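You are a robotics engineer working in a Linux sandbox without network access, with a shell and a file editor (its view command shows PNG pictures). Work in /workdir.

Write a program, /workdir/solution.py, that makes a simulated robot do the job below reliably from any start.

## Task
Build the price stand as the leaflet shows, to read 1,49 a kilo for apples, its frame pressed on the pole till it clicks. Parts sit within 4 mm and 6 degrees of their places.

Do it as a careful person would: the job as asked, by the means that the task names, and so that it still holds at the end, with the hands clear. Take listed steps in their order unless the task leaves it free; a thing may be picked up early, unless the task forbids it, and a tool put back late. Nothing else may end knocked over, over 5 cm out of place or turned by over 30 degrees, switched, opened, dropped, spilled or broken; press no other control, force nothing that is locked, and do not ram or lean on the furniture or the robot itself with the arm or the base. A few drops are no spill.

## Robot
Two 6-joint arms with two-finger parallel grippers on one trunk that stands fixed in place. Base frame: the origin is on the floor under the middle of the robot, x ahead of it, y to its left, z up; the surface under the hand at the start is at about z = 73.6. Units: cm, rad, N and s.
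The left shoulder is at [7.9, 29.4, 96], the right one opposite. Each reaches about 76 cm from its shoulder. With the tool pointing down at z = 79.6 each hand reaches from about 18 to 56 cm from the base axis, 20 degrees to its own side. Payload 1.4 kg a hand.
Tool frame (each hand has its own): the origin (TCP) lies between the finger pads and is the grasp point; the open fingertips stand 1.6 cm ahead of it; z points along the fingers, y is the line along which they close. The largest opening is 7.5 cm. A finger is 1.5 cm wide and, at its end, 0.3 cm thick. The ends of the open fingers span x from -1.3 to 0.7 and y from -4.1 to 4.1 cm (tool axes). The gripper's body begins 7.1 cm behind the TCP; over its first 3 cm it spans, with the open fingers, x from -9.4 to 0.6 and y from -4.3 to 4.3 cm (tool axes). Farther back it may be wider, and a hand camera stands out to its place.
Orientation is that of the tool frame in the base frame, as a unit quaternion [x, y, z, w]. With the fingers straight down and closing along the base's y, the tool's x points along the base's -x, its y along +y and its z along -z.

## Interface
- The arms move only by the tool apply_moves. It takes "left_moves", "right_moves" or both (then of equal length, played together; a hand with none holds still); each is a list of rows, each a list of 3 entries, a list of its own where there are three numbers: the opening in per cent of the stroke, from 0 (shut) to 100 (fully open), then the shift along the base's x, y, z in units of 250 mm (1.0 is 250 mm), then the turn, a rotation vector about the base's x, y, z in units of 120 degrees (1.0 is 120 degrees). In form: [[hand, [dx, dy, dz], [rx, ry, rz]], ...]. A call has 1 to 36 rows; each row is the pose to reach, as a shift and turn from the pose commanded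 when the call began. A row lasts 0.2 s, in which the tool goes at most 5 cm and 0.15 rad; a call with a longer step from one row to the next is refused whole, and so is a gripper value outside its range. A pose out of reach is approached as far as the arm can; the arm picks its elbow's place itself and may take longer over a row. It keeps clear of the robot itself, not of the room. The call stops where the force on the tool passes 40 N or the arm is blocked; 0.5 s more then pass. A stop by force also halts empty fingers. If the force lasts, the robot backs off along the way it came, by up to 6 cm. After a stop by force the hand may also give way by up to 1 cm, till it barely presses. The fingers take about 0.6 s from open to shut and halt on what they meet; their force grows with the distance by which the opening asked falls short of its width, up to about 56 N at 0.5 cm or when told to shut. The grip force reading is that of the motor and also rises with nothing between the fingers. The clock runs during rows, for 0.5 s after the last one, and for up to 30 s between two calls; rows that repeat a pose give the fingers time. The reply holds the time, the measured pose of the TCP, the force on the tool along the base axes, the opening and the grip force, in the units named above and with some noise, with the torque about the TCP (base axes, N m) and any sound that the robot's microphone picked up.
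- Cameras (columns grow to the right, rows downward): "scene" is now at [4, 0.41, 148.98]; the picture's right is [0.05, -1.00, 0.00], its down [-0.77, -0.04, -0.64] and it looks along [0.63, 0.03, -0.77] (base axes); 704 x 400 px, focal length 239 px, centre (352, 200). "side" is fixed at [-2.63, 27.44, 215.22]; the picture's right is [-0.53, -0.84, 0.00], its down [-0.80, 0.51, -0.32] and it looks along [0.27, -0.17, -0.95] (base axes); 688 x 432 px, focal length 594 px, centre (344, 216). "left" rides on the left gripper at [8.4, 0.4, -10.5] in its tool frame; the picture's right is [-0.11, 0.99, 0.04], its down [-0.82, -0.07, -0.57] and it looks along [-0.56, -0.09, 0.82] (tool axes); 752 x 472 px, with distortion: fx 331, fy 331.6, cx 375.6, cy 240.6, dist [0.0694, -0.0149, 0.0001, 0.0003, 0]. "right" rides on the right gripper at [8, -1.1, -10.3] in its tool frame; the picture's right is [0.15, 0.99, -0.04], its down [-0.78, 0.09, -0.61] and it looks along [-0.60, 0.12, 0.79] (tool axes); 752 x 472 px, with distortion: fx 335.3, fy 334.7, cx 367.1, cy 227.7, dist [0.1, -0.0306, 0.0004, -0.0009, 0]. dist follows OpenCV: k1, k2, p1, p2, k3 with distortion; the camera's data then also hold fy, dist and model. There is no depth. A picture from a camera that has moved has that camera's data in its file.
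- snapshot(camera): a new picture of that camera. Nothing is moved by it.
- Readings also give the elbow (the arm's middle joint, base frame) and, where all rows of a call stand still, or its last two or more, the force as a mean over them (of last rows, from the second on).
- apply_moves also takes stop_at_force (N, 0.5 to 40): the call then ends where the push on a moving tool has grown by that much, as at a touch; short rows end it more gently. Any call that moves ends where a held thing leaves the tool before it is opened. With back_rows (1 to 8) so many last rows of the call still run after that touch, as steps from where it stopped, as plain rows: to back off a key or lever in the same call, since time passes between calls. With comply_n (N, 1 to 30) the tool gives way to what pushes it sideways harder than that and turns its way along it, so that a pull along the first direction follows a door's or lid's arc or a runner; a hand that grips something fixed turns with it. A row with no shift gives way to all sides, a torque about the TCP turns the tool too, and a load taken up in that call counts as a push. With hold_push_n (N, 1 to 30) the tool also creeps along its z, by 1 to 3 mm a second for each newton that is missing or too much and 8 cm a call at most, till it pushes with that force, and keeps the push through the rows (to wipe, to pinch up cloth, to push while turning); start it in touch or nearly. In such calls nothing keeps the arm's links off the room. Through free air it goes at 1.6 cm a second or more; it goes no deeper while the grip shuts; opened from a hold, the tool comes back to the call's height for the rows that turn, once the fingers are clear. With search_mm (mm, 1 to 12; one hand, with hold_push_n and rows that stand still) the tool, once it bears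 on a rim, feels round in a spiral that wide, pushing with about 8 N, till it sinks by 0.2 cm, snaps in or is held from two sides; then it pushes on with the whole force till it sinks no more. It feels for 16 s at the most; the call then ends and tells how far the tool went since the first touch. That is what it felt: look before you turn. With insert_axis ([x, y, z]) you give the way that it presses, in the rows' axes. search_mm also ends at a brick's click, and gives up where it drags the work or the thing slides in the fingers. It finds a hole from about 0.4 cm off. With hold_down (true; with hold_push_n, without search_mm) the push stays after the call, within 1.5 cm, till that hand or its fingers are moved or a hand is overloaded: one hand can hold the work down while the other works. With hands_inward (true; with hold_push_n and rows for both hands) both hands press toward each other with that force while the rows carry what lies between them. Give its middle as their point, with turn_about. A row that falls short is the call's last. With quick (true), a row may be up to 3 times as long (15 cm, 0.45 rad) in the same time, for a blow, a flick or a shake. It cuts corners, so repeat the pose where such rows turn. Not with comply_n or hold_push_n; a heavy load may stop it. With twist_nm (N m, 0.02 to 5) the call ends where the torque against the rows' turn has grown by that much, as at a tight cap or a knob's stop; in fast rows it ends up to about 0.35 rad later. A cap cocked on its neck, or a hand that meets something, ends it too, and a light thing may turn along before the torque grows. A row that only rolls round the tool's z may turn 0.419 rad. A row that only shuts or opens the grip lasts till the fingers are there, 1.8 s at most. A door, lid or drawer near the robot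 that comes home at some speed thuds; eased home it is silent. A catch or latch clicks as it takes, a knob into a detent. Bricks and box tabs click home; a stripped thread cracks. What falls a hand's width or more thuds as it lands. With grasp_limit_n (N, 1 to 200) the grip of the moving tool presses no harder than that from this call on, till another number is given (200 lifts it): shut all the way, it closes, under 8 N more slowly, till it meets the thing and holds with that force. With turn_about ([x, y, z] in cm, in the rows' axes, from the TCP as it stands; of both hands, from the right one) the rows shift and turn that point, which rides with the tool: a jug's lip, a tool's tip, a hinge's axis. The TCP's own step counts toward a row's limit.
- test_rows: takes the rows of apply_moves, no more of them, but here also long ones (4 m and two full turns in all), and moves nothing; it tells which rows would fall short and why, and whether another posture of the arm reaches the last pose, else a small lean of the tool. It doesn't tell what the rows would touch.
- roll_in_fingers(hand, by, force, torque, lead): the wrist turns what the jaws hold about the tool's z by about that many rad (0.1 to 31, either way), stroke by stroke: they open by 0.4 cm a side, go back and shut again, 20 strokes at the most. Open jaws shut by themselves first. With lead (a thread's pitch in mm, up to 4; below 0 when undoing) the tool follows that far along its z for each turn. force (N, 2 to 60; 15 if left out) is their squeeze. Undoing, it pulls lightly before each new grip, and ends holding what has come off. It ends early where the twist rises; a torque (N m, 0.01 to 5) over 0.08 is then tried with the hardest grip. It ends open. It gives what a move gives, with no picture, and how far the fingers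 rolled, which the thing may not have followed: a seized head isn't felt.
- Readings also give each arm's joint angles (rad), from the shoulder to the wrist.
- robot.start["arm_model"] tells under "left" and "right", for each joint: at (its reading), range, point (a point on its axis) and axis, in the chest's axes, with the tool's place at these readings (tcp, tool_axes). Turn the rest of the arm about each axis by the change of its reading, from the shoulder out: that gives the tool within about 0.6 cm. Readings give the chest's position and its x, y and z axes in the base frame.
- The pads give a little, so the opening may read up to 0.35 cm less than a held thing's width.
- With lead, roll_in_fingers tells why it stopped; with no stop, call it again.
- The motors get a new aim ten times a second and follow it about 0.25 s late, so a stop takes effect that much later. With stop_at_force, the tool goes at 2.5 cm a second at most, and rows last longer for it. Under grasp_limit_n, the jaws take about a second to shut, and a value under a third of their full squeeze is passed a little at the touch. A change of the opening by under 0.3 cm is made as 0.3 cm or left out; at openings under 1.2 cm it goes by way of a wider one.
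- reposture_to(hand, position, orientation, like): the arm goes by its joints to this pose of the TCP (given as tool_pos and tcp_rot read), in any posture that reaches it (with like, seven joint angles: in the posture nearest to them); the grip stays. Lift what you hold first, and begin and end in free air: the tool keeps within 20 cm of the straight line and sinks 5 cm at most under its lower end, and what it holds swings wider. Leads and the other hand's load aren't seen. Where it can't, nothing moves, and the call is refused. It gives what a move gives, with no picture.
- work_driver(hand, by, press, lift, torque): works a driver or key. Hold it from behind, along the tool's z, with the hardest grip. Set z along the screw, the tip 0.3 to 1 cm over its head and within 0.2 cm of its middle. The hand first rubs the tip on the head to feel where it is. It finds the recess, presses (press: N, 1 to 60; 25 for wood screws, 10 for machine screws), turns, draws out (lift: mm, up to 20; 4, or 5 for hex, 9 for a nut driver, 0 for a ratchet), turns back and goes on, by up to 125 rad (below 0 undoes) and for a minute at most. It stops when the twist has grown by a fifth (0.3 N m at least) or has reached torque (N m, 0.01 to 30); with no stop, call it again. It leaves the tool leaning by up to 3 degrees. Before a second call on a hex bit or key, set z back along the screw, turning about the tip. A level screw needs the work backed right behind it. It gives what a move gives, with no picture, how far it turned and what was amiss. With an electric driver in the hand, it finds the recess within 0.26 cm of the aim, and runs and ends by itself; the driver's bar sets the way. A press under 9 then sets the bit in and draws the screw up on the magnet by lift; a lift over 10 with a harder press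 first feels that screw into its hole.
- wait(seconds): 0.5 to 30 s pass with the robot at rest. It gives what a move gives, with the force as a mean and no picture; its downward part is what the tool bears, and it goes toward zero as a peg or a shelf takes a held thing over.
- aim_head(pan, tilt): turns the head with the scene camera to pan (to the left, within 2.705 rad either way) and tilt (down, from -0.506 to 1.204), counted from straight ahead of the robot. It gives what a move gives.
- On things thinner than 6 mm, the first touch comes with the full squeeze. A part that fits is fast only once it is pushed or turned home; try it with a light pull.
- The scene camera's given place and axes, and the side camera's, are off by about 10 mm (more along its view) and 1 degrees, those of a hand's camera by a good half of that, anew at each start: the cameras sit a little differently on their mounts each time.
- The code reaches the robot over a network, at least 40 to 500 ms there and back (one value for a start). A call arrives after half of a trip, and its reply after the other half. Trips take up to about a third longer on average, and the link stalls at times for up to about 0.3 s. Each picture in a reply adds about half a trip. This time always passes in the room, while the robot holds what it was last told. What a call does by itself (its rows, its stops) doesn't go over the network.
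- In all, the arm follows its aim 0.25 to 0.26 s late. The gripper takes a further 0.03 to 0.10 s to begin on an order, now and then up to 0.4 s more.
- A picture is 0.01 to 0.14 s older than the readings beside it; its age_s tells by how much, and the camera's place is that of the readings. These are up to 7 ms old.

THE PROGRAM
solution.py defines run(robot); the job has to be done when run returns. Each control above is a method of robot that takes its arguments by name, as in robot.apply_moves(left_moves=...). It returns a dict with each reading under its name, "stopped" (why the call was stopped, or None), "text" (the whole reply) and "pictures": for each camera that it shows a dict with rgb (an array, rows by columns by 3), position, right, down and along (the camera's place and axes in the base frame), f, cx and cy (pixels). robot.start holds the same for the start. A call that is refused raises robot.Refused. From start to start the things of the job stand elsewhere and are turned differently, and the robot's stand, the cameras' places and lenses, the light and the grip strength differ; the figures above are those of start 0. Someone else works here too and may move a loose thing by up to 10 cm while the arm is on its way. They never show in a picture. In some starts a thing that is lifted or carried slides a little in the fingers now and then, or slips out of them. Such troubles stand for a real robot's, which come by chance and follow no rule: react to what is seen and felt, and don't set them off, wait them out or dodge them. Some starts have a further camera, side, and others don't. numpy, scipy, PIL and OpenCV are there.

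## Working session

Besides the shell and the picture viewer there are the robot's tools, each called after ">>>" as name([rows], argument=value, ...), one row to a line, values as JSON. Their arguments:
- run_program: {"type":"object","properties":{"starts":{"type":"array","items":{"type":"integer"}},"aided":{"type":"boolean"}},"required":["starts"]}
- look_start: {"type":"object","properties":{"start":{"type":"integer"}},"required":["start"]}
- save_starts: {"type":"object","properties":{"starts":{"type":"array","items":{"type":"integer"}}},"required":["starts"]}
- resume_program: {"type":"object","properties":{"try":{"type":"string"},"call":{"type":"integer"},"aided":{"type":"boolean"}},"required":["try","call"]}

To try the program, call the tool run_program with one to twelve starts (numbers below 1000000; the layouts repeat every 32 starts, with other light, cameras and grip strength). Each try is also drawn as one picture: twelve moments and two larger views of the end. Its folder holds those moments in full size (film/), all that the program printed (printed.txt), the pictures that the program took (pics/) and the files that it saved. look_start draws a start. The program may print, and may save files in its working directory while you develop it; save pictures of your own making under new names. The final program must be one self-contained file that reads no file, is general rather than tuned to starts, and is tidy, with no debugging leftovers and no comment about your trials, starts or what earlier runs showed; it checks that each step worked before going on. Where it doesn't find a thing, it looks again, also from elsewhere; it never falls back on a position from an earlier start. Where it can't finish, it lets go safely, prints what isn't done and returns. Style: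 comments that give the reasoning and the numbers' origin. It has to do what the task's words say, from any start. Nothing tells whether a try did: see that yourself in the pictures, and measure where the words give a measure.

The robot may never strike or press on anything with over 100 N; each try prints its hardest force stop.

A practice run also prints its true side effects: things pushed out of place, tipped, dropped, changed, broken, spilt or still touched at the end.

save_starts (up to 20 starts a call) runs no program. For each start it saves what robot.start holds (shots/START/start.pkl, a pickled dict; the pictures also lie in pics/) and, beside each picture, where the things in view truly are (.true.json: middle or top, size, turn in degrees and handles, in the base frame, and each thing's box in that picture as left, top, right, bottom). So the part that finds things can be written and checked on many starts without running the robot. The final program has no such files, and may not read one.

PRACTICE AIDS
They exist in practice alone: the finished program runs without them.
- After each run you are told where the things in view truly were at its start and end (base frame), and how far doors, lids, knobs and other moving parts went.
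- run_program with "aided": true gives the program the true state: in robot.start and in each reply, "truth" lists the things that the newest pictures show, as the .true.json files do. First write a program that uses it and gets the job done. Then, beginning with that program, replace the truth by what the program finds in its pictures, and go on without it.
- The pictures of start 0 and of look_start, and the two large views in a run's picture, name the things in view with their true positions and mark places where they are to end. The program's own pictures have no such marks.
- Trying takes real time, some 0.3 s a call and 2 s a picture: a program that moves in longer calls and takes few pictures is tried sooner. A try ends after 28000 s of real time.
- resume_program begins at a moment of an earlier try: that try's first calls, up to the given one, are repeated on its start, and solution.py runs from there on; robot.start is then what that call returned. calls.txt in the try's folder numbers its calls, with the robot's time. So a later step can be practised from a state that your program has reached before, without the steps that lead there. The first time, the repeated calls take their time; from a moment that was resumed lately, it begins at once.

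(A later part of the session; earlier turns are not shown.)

```bash
cd /workdir && cat src/g_hands.py
```

```text
# ------------------------------------------------------------------ grasping

class Grasps:
    """All the ways to hold a kind of part, as arrays: the tool's pose in the
    part's axes, a lean that the part is given first, the width between the pads,
    the opening to come with, the side to come from in the tool's axes, whether the
    fingertips go down to the ground, and a cost."""

    def __init__(self, world, kind):
        rows = []

        def add(points, axes, pitches, width, cost, depth=0.0, leans=(0,), about=0, spare=2.6, plumb=False, low=False):
            for point, roll, pitch, lean in itertools.product(points, (0, np.pi), rad(pitches), rad(leans)):
                tool = world.at(*point) @ axes @ rz(roll) @ ry(pitch) @ shift(0, 0, -depth)
                opening = width * world.scale + spare + 2 * norm(apply(spin(about, lean), point) - point)
                rows.append((tool, spin(about, lean), width * world.scale, min(opening, STROKE), apply(ry(-pitch * plumb), -UP),
                             low, cost + pitch ** 2 + 20 * abs(lean) + (0.1 * abs(point[0]) if kind == "card" else 0)))

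        across, behind, before = rz(np.pi / 2) @ DOWN, rx(np.pi / 2) @ rz(np.pi / 2), rx(-np.pi / 2) @ rz(np.pi / 2)
        if kind == "foot":
            for axes in (DOWN, across):
                add([(0, 0, 2.3)], axes, range(-50, 51, 10), 2.594, 0, depth=0.6)
        if kind == "pole":
            for axes in (DOWN, across):
                add([(0, 0, 5.8)], axes, range(-90, 91, 15), 1.4, 0, leans=(-12, 0, 12), about=2)
            for axes in rz(np.arange(4) * np.pi / 2) @ behind:      # with the very tips, if it lies
                add([(0, 0, 1.5), (0, 0, 4.5), (0, 0, 6)], axes, range(-45, 46, 15), 1.4, 5, depth=1, spare=1.8, low=True)
        if kind == "frame":
            # By its faces over the socket, to mount it; across its height or by
            # the socket, to lift it off the table.
            add([(0, -0.07, 5.3)], DOWN, range(-20, 21, 10), 2.02, 0)
            for y, cost in ((1.0, 1), (1.4, 2)):
                add([(x, y, 4.7) for x in (-7, -5.5, 5.5, 7)], rx(np.pi / 2), range(-50, 51, 10), 5.4, cost, spare=1.7)
            add([(0, 0.1, 0.9)], behind, range(-60, 61, 10), 2.18, 4, depth=1.1, plumb=True)
            add([(0, 0.45, 0.7), (0, 0.4, 0.2)], behind, range(-54, 55, 3), 2.18, 5, depth=1.1, plumb=True,
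                leans=(-12, 0, 12), about=1)
            add([(0, -0.2, 0.8)], before, range(-60, 61, 10), 2.18, 4, depth=1.1, plumb=True)
        if kind == "tile":
            add([(0, 0, 5.0)], DOWN, range(-40, 41, 10), 0.4, 0, depth=0.6, leans=(-6, 0, 6))
            add([(0, 0, 5.0)], across, range(-50, 51, 10), 4.0, 4, depth=0.8, spare=1.8)
            # If it has fallen: by its faces from the side, or flat by its edges.
            add([(0, 0, 1.5)], DOWN, (-110, -90, -70, 70, 90, 110), 0.4, 4, depth=1.5)
            for axes in (behind, before):
                add([(0, 0, 1.5), (0, 0, 2.7)], axes, range(-30, 31, 10), 4.0, 6, depth=1.5, spare=1.4, low=True)
                add([(x, 0, 2.9) for x in (-1.2, 0, 1.2)], axes @ rz(np.pi / 2), range(-30, 31, 10), 5.8, 7,
                    depth=1.5, spare=1.4, low=True)
        if kind == "card":
            add([(x, 0, 11) for x in (-7.5, -4, 0, 4, 7.5)], DOWN, range(-90, 91, 15), 0.4, 0,
                leans=(-12, -8, -4, 0, 4, 8, 12))
        self.tool, self.lean, self.width, self.opening, self.away, self.low, self.cost = map(np.array, zip(*rows))
        self.lift = LIFT[kind] + 2.5 * self.low

    def back(self, distance=6):
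        """The shifts to where the tool waits; at 6 cm its fingertips are 3 cm or
        more from the part."""
        return pose(p=distance * self.away)


# How far a part is lifted to get clear, and how far above its seat it may be let go.
LIFT = {"foot": 4, "pole": 3.5, "frame": 3, "tile": 4, "card": 5.5}
DROP = {"foot": 0, "pole": 0, "frame": 0, "tile": 2, "card": 0}
HOVER = shift(0, 0, 2.5)    # a part before its way in: more than the readings may be off
BACK = shift(0, 0, -5)      # the tool after it has let go
# How well the open hand has to sit: along the pads it matters little.
SNUG = vec(0.3, 0.1, 0.2, 0.02, 0.04, 0.02)
WEIGHT = {"foot": 10.5, "frame": 1.6, "card": 1.0}     # N, as the arms feel it; the rest weighs next to nothing
HANDOVER = 4                # cost of changing hands
MEETING = (26, -14, 94), (48, 14, 110)      # corners of the space in which that is done


class Hands(Survey):
    """Picking parts up and passing them from hand to hand."""

    def pick_costs(self, arm, name, grasps):
        """The cost of taking a part with each grasp. Nothing else may lie between the fingers."""
        tools, alone = shift(0, 0, 0.8 * grasps.low) @ self.place(name) @ grasps.lean @ grasps.tool, not self.holder(name)
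        ways = [tools, tools @ grasps.back(3), tools @ grasps.back()] + [shift(0, 0, grasps.lift) @ tools] * alone
        strains = [self.strain(arm, way, grasps.opening, alone=alone) for way in ways]
        shut = self.world.room(arm.hand(tools, grasps.width)[:, 7:], without=[name])
        return np.where(shut > 0, grasps.cost + np.max(strains, axis=0), np.inf)

    def put_costs(self, arm, name, tools, widths, goals):
        """The cost of putting a part down with each grasp, for each goal. A tile is
        only firm enough for that when held from its top."""
        before, costs = self.place(name), []
        saved, arm.held, arm.other.held = (arm.held, arm.other.held), None, None
        for goal in goals:
            self.world.move(name, goal @ self.world.at(0, 0, DROP[kind_of(name)]))
            low, high = self.world.poses[name] @ tools, goal @ HOVER @ JOINTS[name].poses(self.world.scale)[0] @ tools
            costs.append(np.max([self.strain(arm, way, widths + 1.4) for way in (high, low, low @ BACK)], axis=0))
        arm.held, arm.other.held = saved
        self.world.move(name, before)
        return np.where((kind_of(name) == "tile") & (tools[:, 2, 2] > -0.57), np.inf, costs)

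    def leeway(self, giver, grasp, width, grasps):
        """The gap between a hand that holds a part and the other one, for each of
        the latter's grasps: as that comes, as both hold, and as the first lets go."""
        gaps = []
        for ours, theirs in ((width, grasps.opening), (width, grasps.width), (min(width + 2.5, STROKE), grasps.width)):
            a, b = giver.hand(grasp, ours), giver.other.hand(grasps.tool, theirs)
            gaps += [gap_between(a, b), gap_between(a[:7], b[:, :7]) - 3.5]
        return np.where(grasps.lean[:, :3, :3].trace(0, 1, 2) == 3, np.min(gaps, axis=0), 0)

    def onward_costs(self, name, grasps, goals, relay=False):
        """For each arm and grasp, the cost of putting the part at a goal or, with
        `relay`, of holding it while the other hand takes a grasp that can."""
        puts = {arm: self.put_costs(arm, name, grasps.tool, grasps.width, goals).min(0) for arm in self.arms}
        costs = dict(puts)
        for arm in self.arms * relay:
            theirs = puts[arm.other] + grasps.cost + 2 * HANDOVER
            for j in np.argsort(theirs)[:12]:
                apart_enough = self.leeway(arm.other, grasps.tool[j], grasps.width[j], grasps) > 0.7
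                costs[arm] = np.minimum(costs[arm], np.where(apart_enough, theirs[j], np.inf))
        return costs

    def meeting(self, giver, name, grasp, width, grasps, costs):
        """Joint angles at which the giver can hold a part out, in the air between
        the arms, so that the other hand gets it by a grasp of low cost. Poses are
        drawn at random, and then ever more closely round the best ones."""
        taker, load, gap = giver.other, self.world.balls(name, inv(grasp)), self.leeway(giver, grasp, width, grasps)
        costs = np.where(gap > 0.5, costs + grasps.cost, np.inf)
        if np.isinf(costs.min()):
            return None
        j = self.rng.choice(np.flatnonzero(costs < costs.min() + 5), 3000)
        turns, spots = Rotation.from_quat(self.rng.normal(size=(3000, 4))), self.rng.uniform(*MEETING, (3000, 3))
        for spread in (0.3, 0.2, 0.1, 0):
            parts = pose(turns.as_matrix(), spots)
            (q, slack), (theirs, spare) = giver.joints(parts @ grasp), taker.joints(parts @ grasps.tool[j])
            a, b = giver.balls(q, 6, load[::4]), taker.balls(theirs, STROKE)[:, :16]
            ease = np.min([slack - 2, spare - 2, taker.joints(parts @ grasps.tool[j] @ grasps.back()[j])[1] - 2, 3 * gap[j],
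                           3 * arm_gap(a[:, :16], b) - 1], axis=0)
            best = np.argsort(-ease)[:200]
            ease = np.minimum(ease[best], 3 * self.world.room(np.hstack([a[best], b[best]]), without=[name]) - 8)
            best = best[np.argsort(costs[j[best]] + 8 / np.maximum(ease, 0.1) - 99 * np.minimum(ease, 0))[:30]]
            j, noise = np.repeat(j[best], 20), self.rng.normal(0, spread, (2, 600, 3))
            turns = Rotation.from_rotvec(noise[0]) * turns[np.repeat(best, 20)]
            spots = np.clip(spots[np.repeat(best, 20)] + 15 * noise[1], *MEETING)
        return q[best[0]] if ease.max() > 0 else None

    def options(self, name, grasps, goals, relay=False):
        """Ways to take a part as (cost, arm, number of the grasp, the other arm's
        costs if it has to take over), the best first."""
        puts = self.onward_costs(name, grasps, goals)
        onward = self.onward_costs(name, grasps, goals, relay) if relay else puts
        giver, options = self.holder(name), []
        for arm in self.arms:
            if arm is not giver:
                picks, theirs = self.pick_costs(arm, name, grasps), onward[arm.other]
                picks += 0.2 * norm(arm.joints(self.place(name) @ grasps.tool @ grasps.back())[0] - arm.q, axis=1)
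                options += [(cost, arm, i, None) for i, cost in enumerate(picks + (onward if giver else puts)[arm])]
                if not giver:
                    options += [(cost, arm, i, theirs) for i, cost in enumerate(picks + HANDOVER + theirs.min())]
        return sorted((option for option in options if np.isfinite(option[0])), key=lambda option: option[0])

    def fetch(self, name, goals):
        """Gets a part into a hand that can put it at one of the goals."""
        grasps = Grasps(self.world, kind_of(name))

        def choose():
            for relay, self.daring in itertools.product((False, True), (0, 0.5, 1)):
                for _, arm, i, theirs in self.options(name, grasps, goals, relay)[:40]:
                    if theirs is None or self.meeting(arm, name, grasps.tool[i], grasps.width[i], grasps, theirs) is not None:
                        return arm, i
            raise Trouble(f"no hand can reach the {name}")

        arm = self.holder(name) or self.take(name, grasps, choose)
        for passes in range(2):
            holds = np.array([inv(arm.in_hand)] + [arm.grasp] * passes)
            if np.isfinite(self.put_costs(arm, name, holds, vec(arm.width), goals).min()):
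                break
            for relay in (False, True):
                theirs = self.onward_costs(name, grasps, goals, relay)[arm.other]
                q = self.meeting(arm, name, inv(arm.in_hand), arm.width, grasps, theirs)
                if q is not None:
                    break
            else:
                raise Trouble(f"the {name} can't change hands")
            self.go(arm, q)
            self.look([arm], [name], [name])
            arm = self.take(name, grasps, choose)
        self.park(arm.other)
        return arm

    def take(self, name, grasps, choose):
        """Grasps a part by sight and gets it clear of what held it. The grasp is
        chosen anew after the first look, which shows what the arm can truly reach."""
        marks, giver = self.world.company(name), self.holder(name)
        for _ in range(4):
            arm, i = choose()
            grasp, eyes = grasps.lean[i] @ grasps.tool[i], [arm, giver] if giver else [arm]
            arm.opening, far, near = grasps.opening[i], grasp @ grasps.back()[i], grasp @ grasps.back(3.5)[i]
            distance, angle = apart(arm.tool, self.place(name) @ far)
            if distance < 3 and angle < 0.25 and arm.doubt < 0.25:
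                break
            if not giver:
                self.park(arm.other)
            self.reach(arm, self.place(name) @ far)
            self.look(eyes, marks, [name])
        arm.line(self.place(name) @ far, self.place(name) @ near)
        self.look(eyes, marks, [name])
        arm.settle(self.place(name) @ near, 2 * SNUG)
        arm.line(self.place(name) @ grasp, step=0.7)
        self.look(eyes, marks, [name])
        arm.settle(self.place(name) @ grasp, SNUG)
        part = self.place(name) @ grasps.lean[i]
        if grasps.low[i] and not giver:
            arm.press(3)
        arm.grip(0)
        if not max(grasps.width[i] - 0.55, 0.03) < arm.width < grasps.width[i] + 0.35:
            arm.grip(grasps.opening[i])
            raise Trouble(f"the fingers didn't close on the {name} as they should")
        arm.held, arm.grasp, arm.in_hand = name, grasps.tool[i], inv(arm.tool) @ part
        arm.in_hand, arm.heard, arm.firm = arm.squared(), "", arm.width
        self.world.rests[name], arm.load = (arm.side, GRIPPED, None), WEIGHT.get(name, 0) * self.world.scale ** 3
        if giver:
            self.release(giver, 2.5)
            self.look([arm], [name], [name])
        else:
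            self.lift(arm, marks, grasps.lift[i] * (UP if lying(part) else part[:3, 2]))
        return arm

    def lift(self, arm, marks, way):
        """Lifts a grasped part. If it doesn't come up alone, it is set down again."""
        name, before = arm.held, arm.tool
        arm.trace([shift(*way) @ before], 0.6)
        try:
            self.look([arm], [name] + [n for n in marks if n != name], [name])
        except Trouble:
            arm.trace([before], 0.6)
            self.world.settle(name, self.place(name))
            self.release(arm, 2)
            raise
        if kind_of(name) == "tile" and lying(self.place(name)):     # only now is its top plain to see
            self.figure({arm.side: arm.view}, arm.side, name)
            change = inv(arm.tool @ arm.in_hand) @ self.world.poses[name]
            arm.in_hand, arm.grasp = arm.in_hand @ change, inv(change) @ arm.grasp

    def release(self, arm, by):
        """Opens the fingers by so much and draws the hand back."""
        arm.load = 0
        arm.grip(0)     # takes the strain off the joints first, or the hand would jump
        arm.held = None
        arm.grip(arm.width + by)
        arm.line(arm.tool @ BACK, step=0.8)
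```

```bash
cd /workdir && cat src/h_job.py; cat dev/harness.py dev/quiet.py dev/ed.py
```

```text
# ------------------------------------------------------------------- the job

SEATED = (0.03, 0.03, 0.03, 0.02, 0.02, 0.025)
ENTERED = (0.04, 0.04, 0.6, 0.02, 0.02, 0.025)


class Job(Hands):
    """The leaflet's steps."""

    def seats(self, name):
        """A part's seats on its parent. The pole and the foot are square, so only
        the frame decides which way the stand faces."""
        seats = self.world.at(*JOINTS[name].seat) @ rz(np.arange(4) * np.pi / 2)
        if name == "frame":
            return seats[[np.argmin(apart(self.world.poses["pole"] @ seats, self.station)[1])]]
        return seats if name == "pole" else seats[:1]

    def effort(self, station):
        """The cost of the whole job with the stand at a station, by a dry run."""
        world, total, self.station = self.world, 0, station
        saved = dict(world.poses), dict(world.rests)
        world.poses["foot"] = station
        for name, joint in list(JOINTS.items())[1:]:
            goals = world.poses[joint.parent] @ self.seats(name)
            total += min([option[0] for option in self.options(name, Grasps(world, kind_of(name)), goals)[:1]] + [30])
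            world.poses[name], world.rests[name] = goals[0], (joint.parent, SEATED, None)
        world.poses, world.rests = saved
        return total

    def choose_station(self):
        """Where to build: a free spot that both arms reach well, with the stand
        facing the robot's right, so that tiles go in much as they stand in the rack."""
        world = self.world
        x, y, yaw = grid(range(28, 47, 2), range(-16, 17, 2), rad([-25, -45, -65]))
        stations = shift(x, y, world.table) @ rz(yaw)
        outline = np.r_[world.balls("foot"), world.balls("frame")]
        room = world.room(placed(stations, outline), only=[n for n in world.poses if n != "foot"])
        cost = np.where(room > 1.5, 0.1 * np.hypot(x - 33, y + 1) + abs(yaw + rad(45)) + 8 / np.maximum(room, 1), np.inf)
        chosen = [(M, -1.5) for M in world.poses["foot"] @ rz(np.arange(4) * np.pi / 2) if -1.6 < yaw_of(M) < 0]
        while len(chosen) < 5 and np.isfinite(cost.min()):
            i = np.argmin(cost)
            chosen.append((stations[i], 0))
            cost[np.hypot(x - x[i], y - y[i]) + 10 * abs(yaw - yaw[i]) < 5] = np.inf
        self.station = min(chosen, key=lambda option: self.effort(option[0]) + option[1])[0]

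    def place_foot(self):
        world = self.world
        self.choose_station()
        goals = self.station @ rz(np.arange(4) * np.pi / 2)
        distance, angle = apart(goals, self.place("foot"))
        if not self.holder("foot") and np.any((distance < 1) & (angle < 0.1)):
            return
        arm = self.fetch("foot", goals)
        goal = goals[np.argmin(self.put_costs(arm, "foot", inv(arm.in_hand)[None], vec(arm.width), goals))]
        self.reach(arm, shift(0, 0, LIFT["foot"]) @ goal @ inv(arm.in_hand))
        self.look([arm], ["foot"], ["foot"])
        arm.trace([shift(0, 0, z) @ world.level(self.place("foot")) @ inv(arm.in_hand) for z in (1.5, -0.8)], 0.5)
        world.move("foot", world.level(self.place("foot")))
        world.rests["foot"] = ("table", ON_TABLE, None)
        self.release(arm, 3)
        self.look([arm], ["foot"], ["foot"])

    def onlookers(self, arm, name, seat):
        """The hands that watch a part go in. The working hand's own camera sees a
        flat part edge-on and can mistake one wall for the next, so the other one
        looks on obliquely, best from the front."""
        def merit(direction):
            x, y, z = direction @ seat[:3, :3]
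            return -abs(abs(y) - 0.6) - abs(z - 0.5) - 0.15 * y

        half, _, height = self.world.shape(name).hi.max(0)
        points = apply(seat @ self.world.at(0, 0, JOINTS[name].depth), np.transpose(grid([-half, 0, half], [0], [-4, 1, height])))
        watching = self.face(arm.other, points, merit, (23, 28, 33, 38), self.world.company("foot") + [name],
                             busy=arm.joints(seat @ inv(arm.in_hand))[0])
        return [arm, arm.other] if watching else [arm]

    def insert(self, name):
        world, joint = self.world, JOINTS[name]
        seats = self.seats(name)
        arm = self.fetch(name, world.poses[joint.parent] @ seats)
        seat = seats[np.argmin(self.put_costs(arm, name, inv(arm.in_hand)[None], vec(arm.width), world.poses[joint.parent] @ seats))]
        marks, way = world.company("foot") + [name], joint.poses(world.scale)

        def tool(M):
            return world.poses[joint.parent] @ seat @ M @ inv(arm.in_hand)

        def offset():
            return (inv(world.poses[joint.parent] @ seat) @ self.place(name))[:3, 3]

        def watch():
            self.look(eyes, marks, [name, joint.parent])
            self.note("off", twist(inv(world.poses[joint.parent] @ seat) @ self.place(name)))

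        def enter():
            """One try to get the part into its opening and down. A tile is left to
            drop its last bit, since the fingers don't fit into the pocket."""
            watch()
            arm.line(tool(way[0]), step=0.5)
            watch()
            arm.settle(tool(way[0]), vec(0.12, 0.12, 0.35, 0.025, 0.025, 0.015), arm.in_hand)
            arm.trace([tool(M) for M in way[1:]], 0.2)
            if "snap" in arm.heard:
                return True
            watch()
            (x, y, z), home = offset(), 0.5 if kind_of(name) == "tile" else -0.4
            self.note("try", len(eyes), np.round([x, y, z - joint.depth * world.scale], 2))
            if abs(x) > 0.4 or abs(y) > 0.3 or z > joint.depth * world.scale - 0.9:
                return False
            arm.trace([tool(shift(0, 0, home))], 0.3)
            return "snap" in arm.heard or offset()[2] < home + 1.4

        self.reach(arm, tool(HOVER @ way[0]))
        self.mark(name)
        eyes = self.onlookers(arm, name, world.poses[joint.parent] @ seat)
        for _ in range(4):
            if enter():
                break
            arm.trace([shift(0, 0, way[0][2, 3] + 1 - offset()[2]) @ arm.tool], 0.4)
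        else:
            raise Trouble(f"the {name} doesn't go in")
        for force in (12, 17, 22, 27, 32) if name == "frame" else ():
            if "snap" not in arm.heard:
                arm.press(force)
                self.note("try", force)
        if name == "frame" and "snap" not in arm.heard:
            raise Trouble("the frame doesn't click")
        world.move(name, self.place(name))
        world.rests[name] = (joint.parent, ENTERED, seat)
        self.release(arm, 1.2)
        self.verify(eyes, [name])

    def verify(self, eyes, names):
        """Looks whether parts that were let go sit on their seats."""
        world = self.world
        for name in names:
            parent, _, seat = world.rests[name]
            world.move(name, world.poses[parent] @ seat)
            # The click vouches for the frame's height.
            world.rests[name] = (parent, SEATED if name == "frame" else ENTERED, seat)
        self.look(eyes, world.company("foot"), names)
        for name in names:
            parent, _, seat = world.rests[name]
            height = (inv(world.poses[parent] @ seat) @ world.poses[name])[2, 3]
            self.note("height", height)
            if height > 0.35:
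                raise Trouble(f"the {name} sits {height:.1f} cm too high")
            world.rests[name] = (parent, SEATED, seat)

    def inspect(self, names):
        """With the hands clear, looks at the stand from its front. Gives those of
        the parts that are not on their seats or don't read as they should."""
        world, amiss = self.world, []
        points = apply(world.poses["foot"] @ rz(yaw_of(self.station) - yaw_of(world.poses["foot"])),
                       np.transpose(grid([-9, 0, 9], [0], [5, 14, 23])))
        front = unit(apply(world.poses["frame"] if world.rests["frame"][0] == "pole" else self.station, [0, -90, 40]) - points.mean(0))
        arm = next((arm for arm in self.arms[::-1] if self.face(arm, points, lambda u: 3 * u @ front, (26, 31, 36), world.company("foot"))), None)
        if arm is None:
            raise Trouble("no hand gets to look at the stand")
        for name in names:
            try:
                self.verify([arm], [name])
                label = kind_of(name) in ("tile", "card") and self.figure({arm.side: arm.view}, arm.side, name)
                if label and label not in name + " apples":
                    raise Trouble(f"the {name} reads as \"{label}\"")
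            except Trouble as trouble:
                print("Check:", trouble)
                amiss.append(name)
        return amiss

    def withdraw(self):
        """Takes both arms away from the things, an empty hand along its fingers
        and a full one upward, and notes a part that has left its hand."""
        for arm in self.arms:
            if arm.held:
                arm.grip(0)
                if arm.width < 0.6 * arm.firm - 0.02:
                    self.world.settle(arm.held, self.world.level(self.place(arm.held)))
                    arm.held, arm.load = None, 0
        for arm in 2 * sorted(self.arms, key=lambda arm: bool(arm.held)):       # one may be in the other's way
            with contextlib.suppress(Trouble):
                if self.room(arm, arm.q) < 2:
                    arm.trace([shift(0, 0, 5) @ arm.tool if arm.held else arm.tool @ BACK], 0.6)
            with contextlib.suppress(Trouble):
                self.park(arm)

    def recover(self, name):
        """After a trouble: stands back and sees where things are now. Tells whether
        the part is in its place after all."""
        self.withdraw()
        views = self.overview()
        for plate in PLATES:
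            if not self.holder(plate):
                self.seek(views, "scene", plate, 14) or self.seek(views, "scene", plate, *ANYWHERE)
        if self.holder(name) or name in ("foot", "check"):
            return False
        if self.world.rests[name][2] is not None and not self.inspect([name]):
            return True
        self.seek(views, "scene", name, 25)
        self.find(name, self.world.middle(name))
        return False

    def put_down(self, arm):
        """Leaves what a hand holds on a free spot of the table, as low as it can."""
        world, name = self.world, arm.held
        x, y, yaw, pitch = grid(range(26, 50, 4), range(-44, 45, 4), rad(range(0, 360, 45)), rad([-45, 0, 45]))
        tools = shift(x, y, 0) @ rz(yaw) @ DOWN @ ry(pitch)
        heights = placed(tools, world.balls(name, arm.in_hand))[..., 2]
        tools[:, 2, 3] = world.table + 4 - np.minimum(heights.min(1), -2)
        q, slack = arm.joints(tools)
        i = np.argmax(np.minimum(np.minimum(self.room(arm, q), slack), 2.5) - 0.1 * np.ptp(heights, axis=1))
        self.go(arm, q[i])
        arm.trace([shift(0, 0, -4) @ tools[i]], 0.5)
        self.release(arm, 3)
        self.park(arm)

    def step(self, name, attempt):
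        """Does one step. Gives the steps that turn out to need doing again."""
        self.daring = 0.5 * min(attempt, 2)
        if name == "survey":
            self.withdraw()
            self.survey(attempt)
        elif attempt and self.recover(name):
            pass
        elif name == "foot":
            self.place_foot()
        elif name == "check":
            self.withdraw()
            amiss = self.inspect(list(JOINTS)[3:])
            return amiss + ["check"] * bool(amiss)
        else:
            self.insert(name)
        return []

    def build(self):
        steps, attempts = ["survey", *JOINTS, "check"], collections.Counter()
        while steps and attempts[steps[0]] < 5:
            name = steps[0]
            self.note("=====", name)
            try:
                steps = self.step(name, attempts[name]) + steps[1:]
            except (Trouble, self.robot.Refused) as trouble:
                print(f"Trouble with the {name}: {trouble}")
            attempts[name] += 1
        print("Not done: " + ", ".join(steps) if steps else "The price stand is built.")
        for arm in self.arms:
            with contextlib.suppress(Trouble, self.robot.Refused):
                self.withdraw()
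                if arm.held:
                    self.put_down(arm)


def run(robot):
    Job(robot).build()
import json,re,pickle,os,time,glob,traceback
np.set_printoptions(precision=2,suppress=True,linewidth=200)
exec(open('/workdir/dev/bundle.py').read())
exec(open('/workdir/dev/truthworld.py').read())
class Proxy:
    def __init__(s,r,n=0): s.r=r;s.n=n;s.start=r.start;s.Refused=r.Refused;s.truth={t['name']:t for t in r.start.get('truth',[])};s.verbose=False
    def __getattr__(s,k):
        f=getattr(s.r,k)
        def call(**kw):
            s.n+=1
            try: rep=s.rep=f(**kw)
            except s.Refused as e: print(f'   [{s.n}] {k}: NOTE refused',e);s.n-=1;raise
            for t in rep.get('truth') or []: s.truth[t['name']]=t
            t=rep.get('text','')
            odd=[l for l in t.split('\n') if l and not re.match(r"(left|right)(_\w+|_mean force|_joint angles| joints allow a turn about the tool's z of):|chest |head pan|t:|truth|taken|stops so far",l)]
            if rep.get('stopped') or odd: print(f'   [{s.n}] {k}: NOTE',odd)
            return rep
        return call
def deg(x): return np.r_[x[:3],np.degrees(x[3:])]
_look=Rig.look
def look(self,arms,names,focus=(),**kw):
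    before={n:self.place(n) for n in names};e0={a.side:a.tool for a in arms};d=[round(float(a.doubt),2) for a in arms];t=time.time();self.last=None
    with open('looks.pkl','ab') as fh: pickle.dump((self.robot.n,dumps(self),[a.side for a in arms],names,focus,kw),fh)
    try: r=_look(self,arms,names,focus,**kw)
    finally:
        f=self.last
        if f is not None:
            print(f' look[{self.robot.n}] {"+".join(a.side[0] for a in arms)} doubt{d} {time.time()-t:.1f}s S{self.shares}',' '.join(f'{n.split()[-1]}:'+'/'.join(f'{f.quality(n,v)[0]:.2f}' for v in f.views) for n in names),
              *[f'd{a.side[0]}{deg(twist(inv(e0[a.side])@a.tool))}' for a in arms],*[f'd_{n}{deg(twist(inv(before[n])@self.place(n)))}' for n in focus])
            for v in f.views: cv2.imwrite(f'k{self.robot.n:03d}{v[0]}.jpg',draw(f,v,2,True)[...,::-1],[1,88])
    return r
Rig.look=look
import sys,types
_m=sys.modules['sol']=types.ModuleType('sol')
for _k,_v in list(globals().items()):
    if isinstance(_v,type) and _v.__module__==__name__: _v.__module__='sol';setattr(_m,_k,_v)
def dumps(g):
    r,last,sh=g.robot,getattr(g,'last',None),g.world.shapes;g.robot=g.left.robot=g.right.robot=g.last=g.world.shapes=None
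    vs=[a.view for a in g.arms];g.left.view=g.right.view=None
    b=pickle.dumps((r.n,g.__dict__));g.left.view,g.right.view=vs;g.robot=g.left.robot=g.right.robot=r;g.last=last;g.world.shapes=sh
    return b
def save(g,tag):
    open(f'state_{tag}.pkl','wb').write(dumps(g));print(f'== checkpoint {tag} at call {g.robot.n}')
def load(cls,robot,path):
    n,d=pickle.loads(open(path,'rb').read() if isinstance(path,str) else path);g=cls.__new__(cls);g.__dict__=d
    g.robot=g.left.robot=g.right.robot=Proxy(robot,n);g.world.shapes=World(g.world.scale,0).shapes
    g.left.other,g.right.other=g.right,g.left
    for a in g.arms: a.__dict__.setdefault('errors',[])
    for k,(p,s,seat) in g.world.rests.items():
        for S in (ON_TABLE,ENTERED,SEATED,LYING,STANDING):
            if tuple(s)==S: g.world.rests[k]=(p,S,seat)
    return g
def resume(robot,run,n):
    "state as it was before the look that began after call n"
    fh=open(glob.glob(f'/workdir/runs/{run}*')[0]+'/looks.pkl','rb')
    while True:
        r=pickle.load(fh)
        if r[0]==n: break
    g=load(Job,robot,r[1]);return g,[getattr(g,s) for s in r[2]],r[3],r[4]
_follow=Arm.follow
def follow(self,path,*a):
    q0=self.q.copy();lag=self.lag.copy();r=_follow(self,path,*a)
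    with open('moves.pkl','ab') as fh: pickle.dump((self.robot.n,self.side,q0,np.array(path),self.q.copy(),self.aim.copy(),lag,self.held),fh)
    d=deg(twist(inv(forward(self.side,path[-1]))@forward(self.side,self.q)))
    print(f'   mv[{self.robot.n}] {self.side[0]} {sys._getframe(1).f_code.co_name} {apart(forward(self.side,q0),forward(self.side,path[-1]))[0]:.1f} miss',(forward(self.side,self.q)-forward(self.side,path[-1]))[:3,3],'q',np.round(1000*(self.q-path[-1])).astype(int),'F',self.robot.rep[self.side+'_ft_force'])
    return r
Arm.follow=follow
def states(run):
    fh=open(glob.glob(f'/workdir/runs/{run}*')[0]+'/looks.pkl','rb');out={}
    while True:
        try: r=pickle.load(fh)
        except EOFError: return out
        out[r[0]]=r
class Nobody:
    Refused=Exception;start={}
def offline(run,n=None):
    S=states(run);g=load(Job,Nobody(),S[max(k for k in S if n is None or k<=n)][1])
    for a in g.arms: a.__dict__.setdefault('load',0)
    return g
Job.mark=lambda g,n:save(g,n.split()[-1])
def moves(run):
    fh=open(glob.glob(f'/workdir/runs/{run}*')[0]+'/moves.pkl','rb');out=[]
    while True:
        try: out.append(pickle.load(fh))
        except EOFError: return out

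def checkpoint(robot,pattern):
    for path in glob.glob(f'/workdir/runs/{pattern}'):
        g=load(Job,robot,path)
        if all(np.abs(a.motors(robot.start)-a.q).max()<0.012 for a in g.arms):
            print(path)
            for a in g.arms: a.reset(robot.start)
            return g

def note(self,*a):
    if len(a)==4 and np.shape(a[1])==(4,4): print('    cand',a[0],a[1][:3,3],'yaw %.0f up %.2f col %.2f edge %.2f'%(np.degrees(yaw_of(a[1])),a[1][2,2],a[2],a[3]))
    else: print(*[deg(x) if np.shape(x)==(6,) else np.round(x,2) if not isinstance(x,str) else x for x in a])
    if a[0]=='=====': save(self,'before_'+a[1].split()[-1]);print('time %.0f'%(time.time()-T0))
T0=time.time()
Survey.note=note
_seek=Survey.seek
def seek(self,views,v,name,*a):
    t=time.time();r=_seek(self,views,v,name,*a);print(f' seek[{self.robot.n}]',name,v,r,'%.1fs'%(time.time()-t),self.world.rests.get(name,[0])[0])
    if name in('tile 6',) or len(views)==1 and (v!='scene' or 'tile one' in self.world.poses):
        f=self.scene([n for n in self.world.poses if not self.holder(n)],views);f.match(2)
        for k in views: cv2.imwrite(f'k{self.robot.n:03d}s{k[0]}.jpg',draw(f,k,2,True)[...,::-1],[1,88])
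    return r
Survey.seek=seek
_figure=Survey.figure
def figure(self,views,v,name):
    r=_figure(self,views,v,name);print(' figure',name,v,r);return r
Survey.figure=figure
def run(robot):
    g=Job(Proxy(robot));g.build();save(g,'end');print('time %.0f'%(time.time()-T0),'calls',g.robot.n)
_run=run
def run(robot):
    out=sys.stdout
    with open('log.txt','w',buffering=1) as sys.stdout:
        try: _run(robot)
        except BaseException: traceback.print_exc(file=sys.stdout);print('CRASH',traceback.format_exc()[-300:],file=out)
    sys.stdout=out
def sub(f,a,b,n=1):
    s=open('/workdir/src/'+f).read();assert a in s,(f,a);open('/workdir/src/'+f,'w').write(s.replace(a,b) if n==0 else s.replace(a,b,n))
def cut(f,a,b,new):
    "replace from the start of a up to (not including) b"
    s=open('/workdir/src/'+f).read();i=s.index(a);j=s.index(b,i+1) if b else len(s);open('/workdir/src/'+f,'w').write(s[:i]+new+s[j:])
def app(f,t): open('/workdir/src/'+f,'a').write(t)
```

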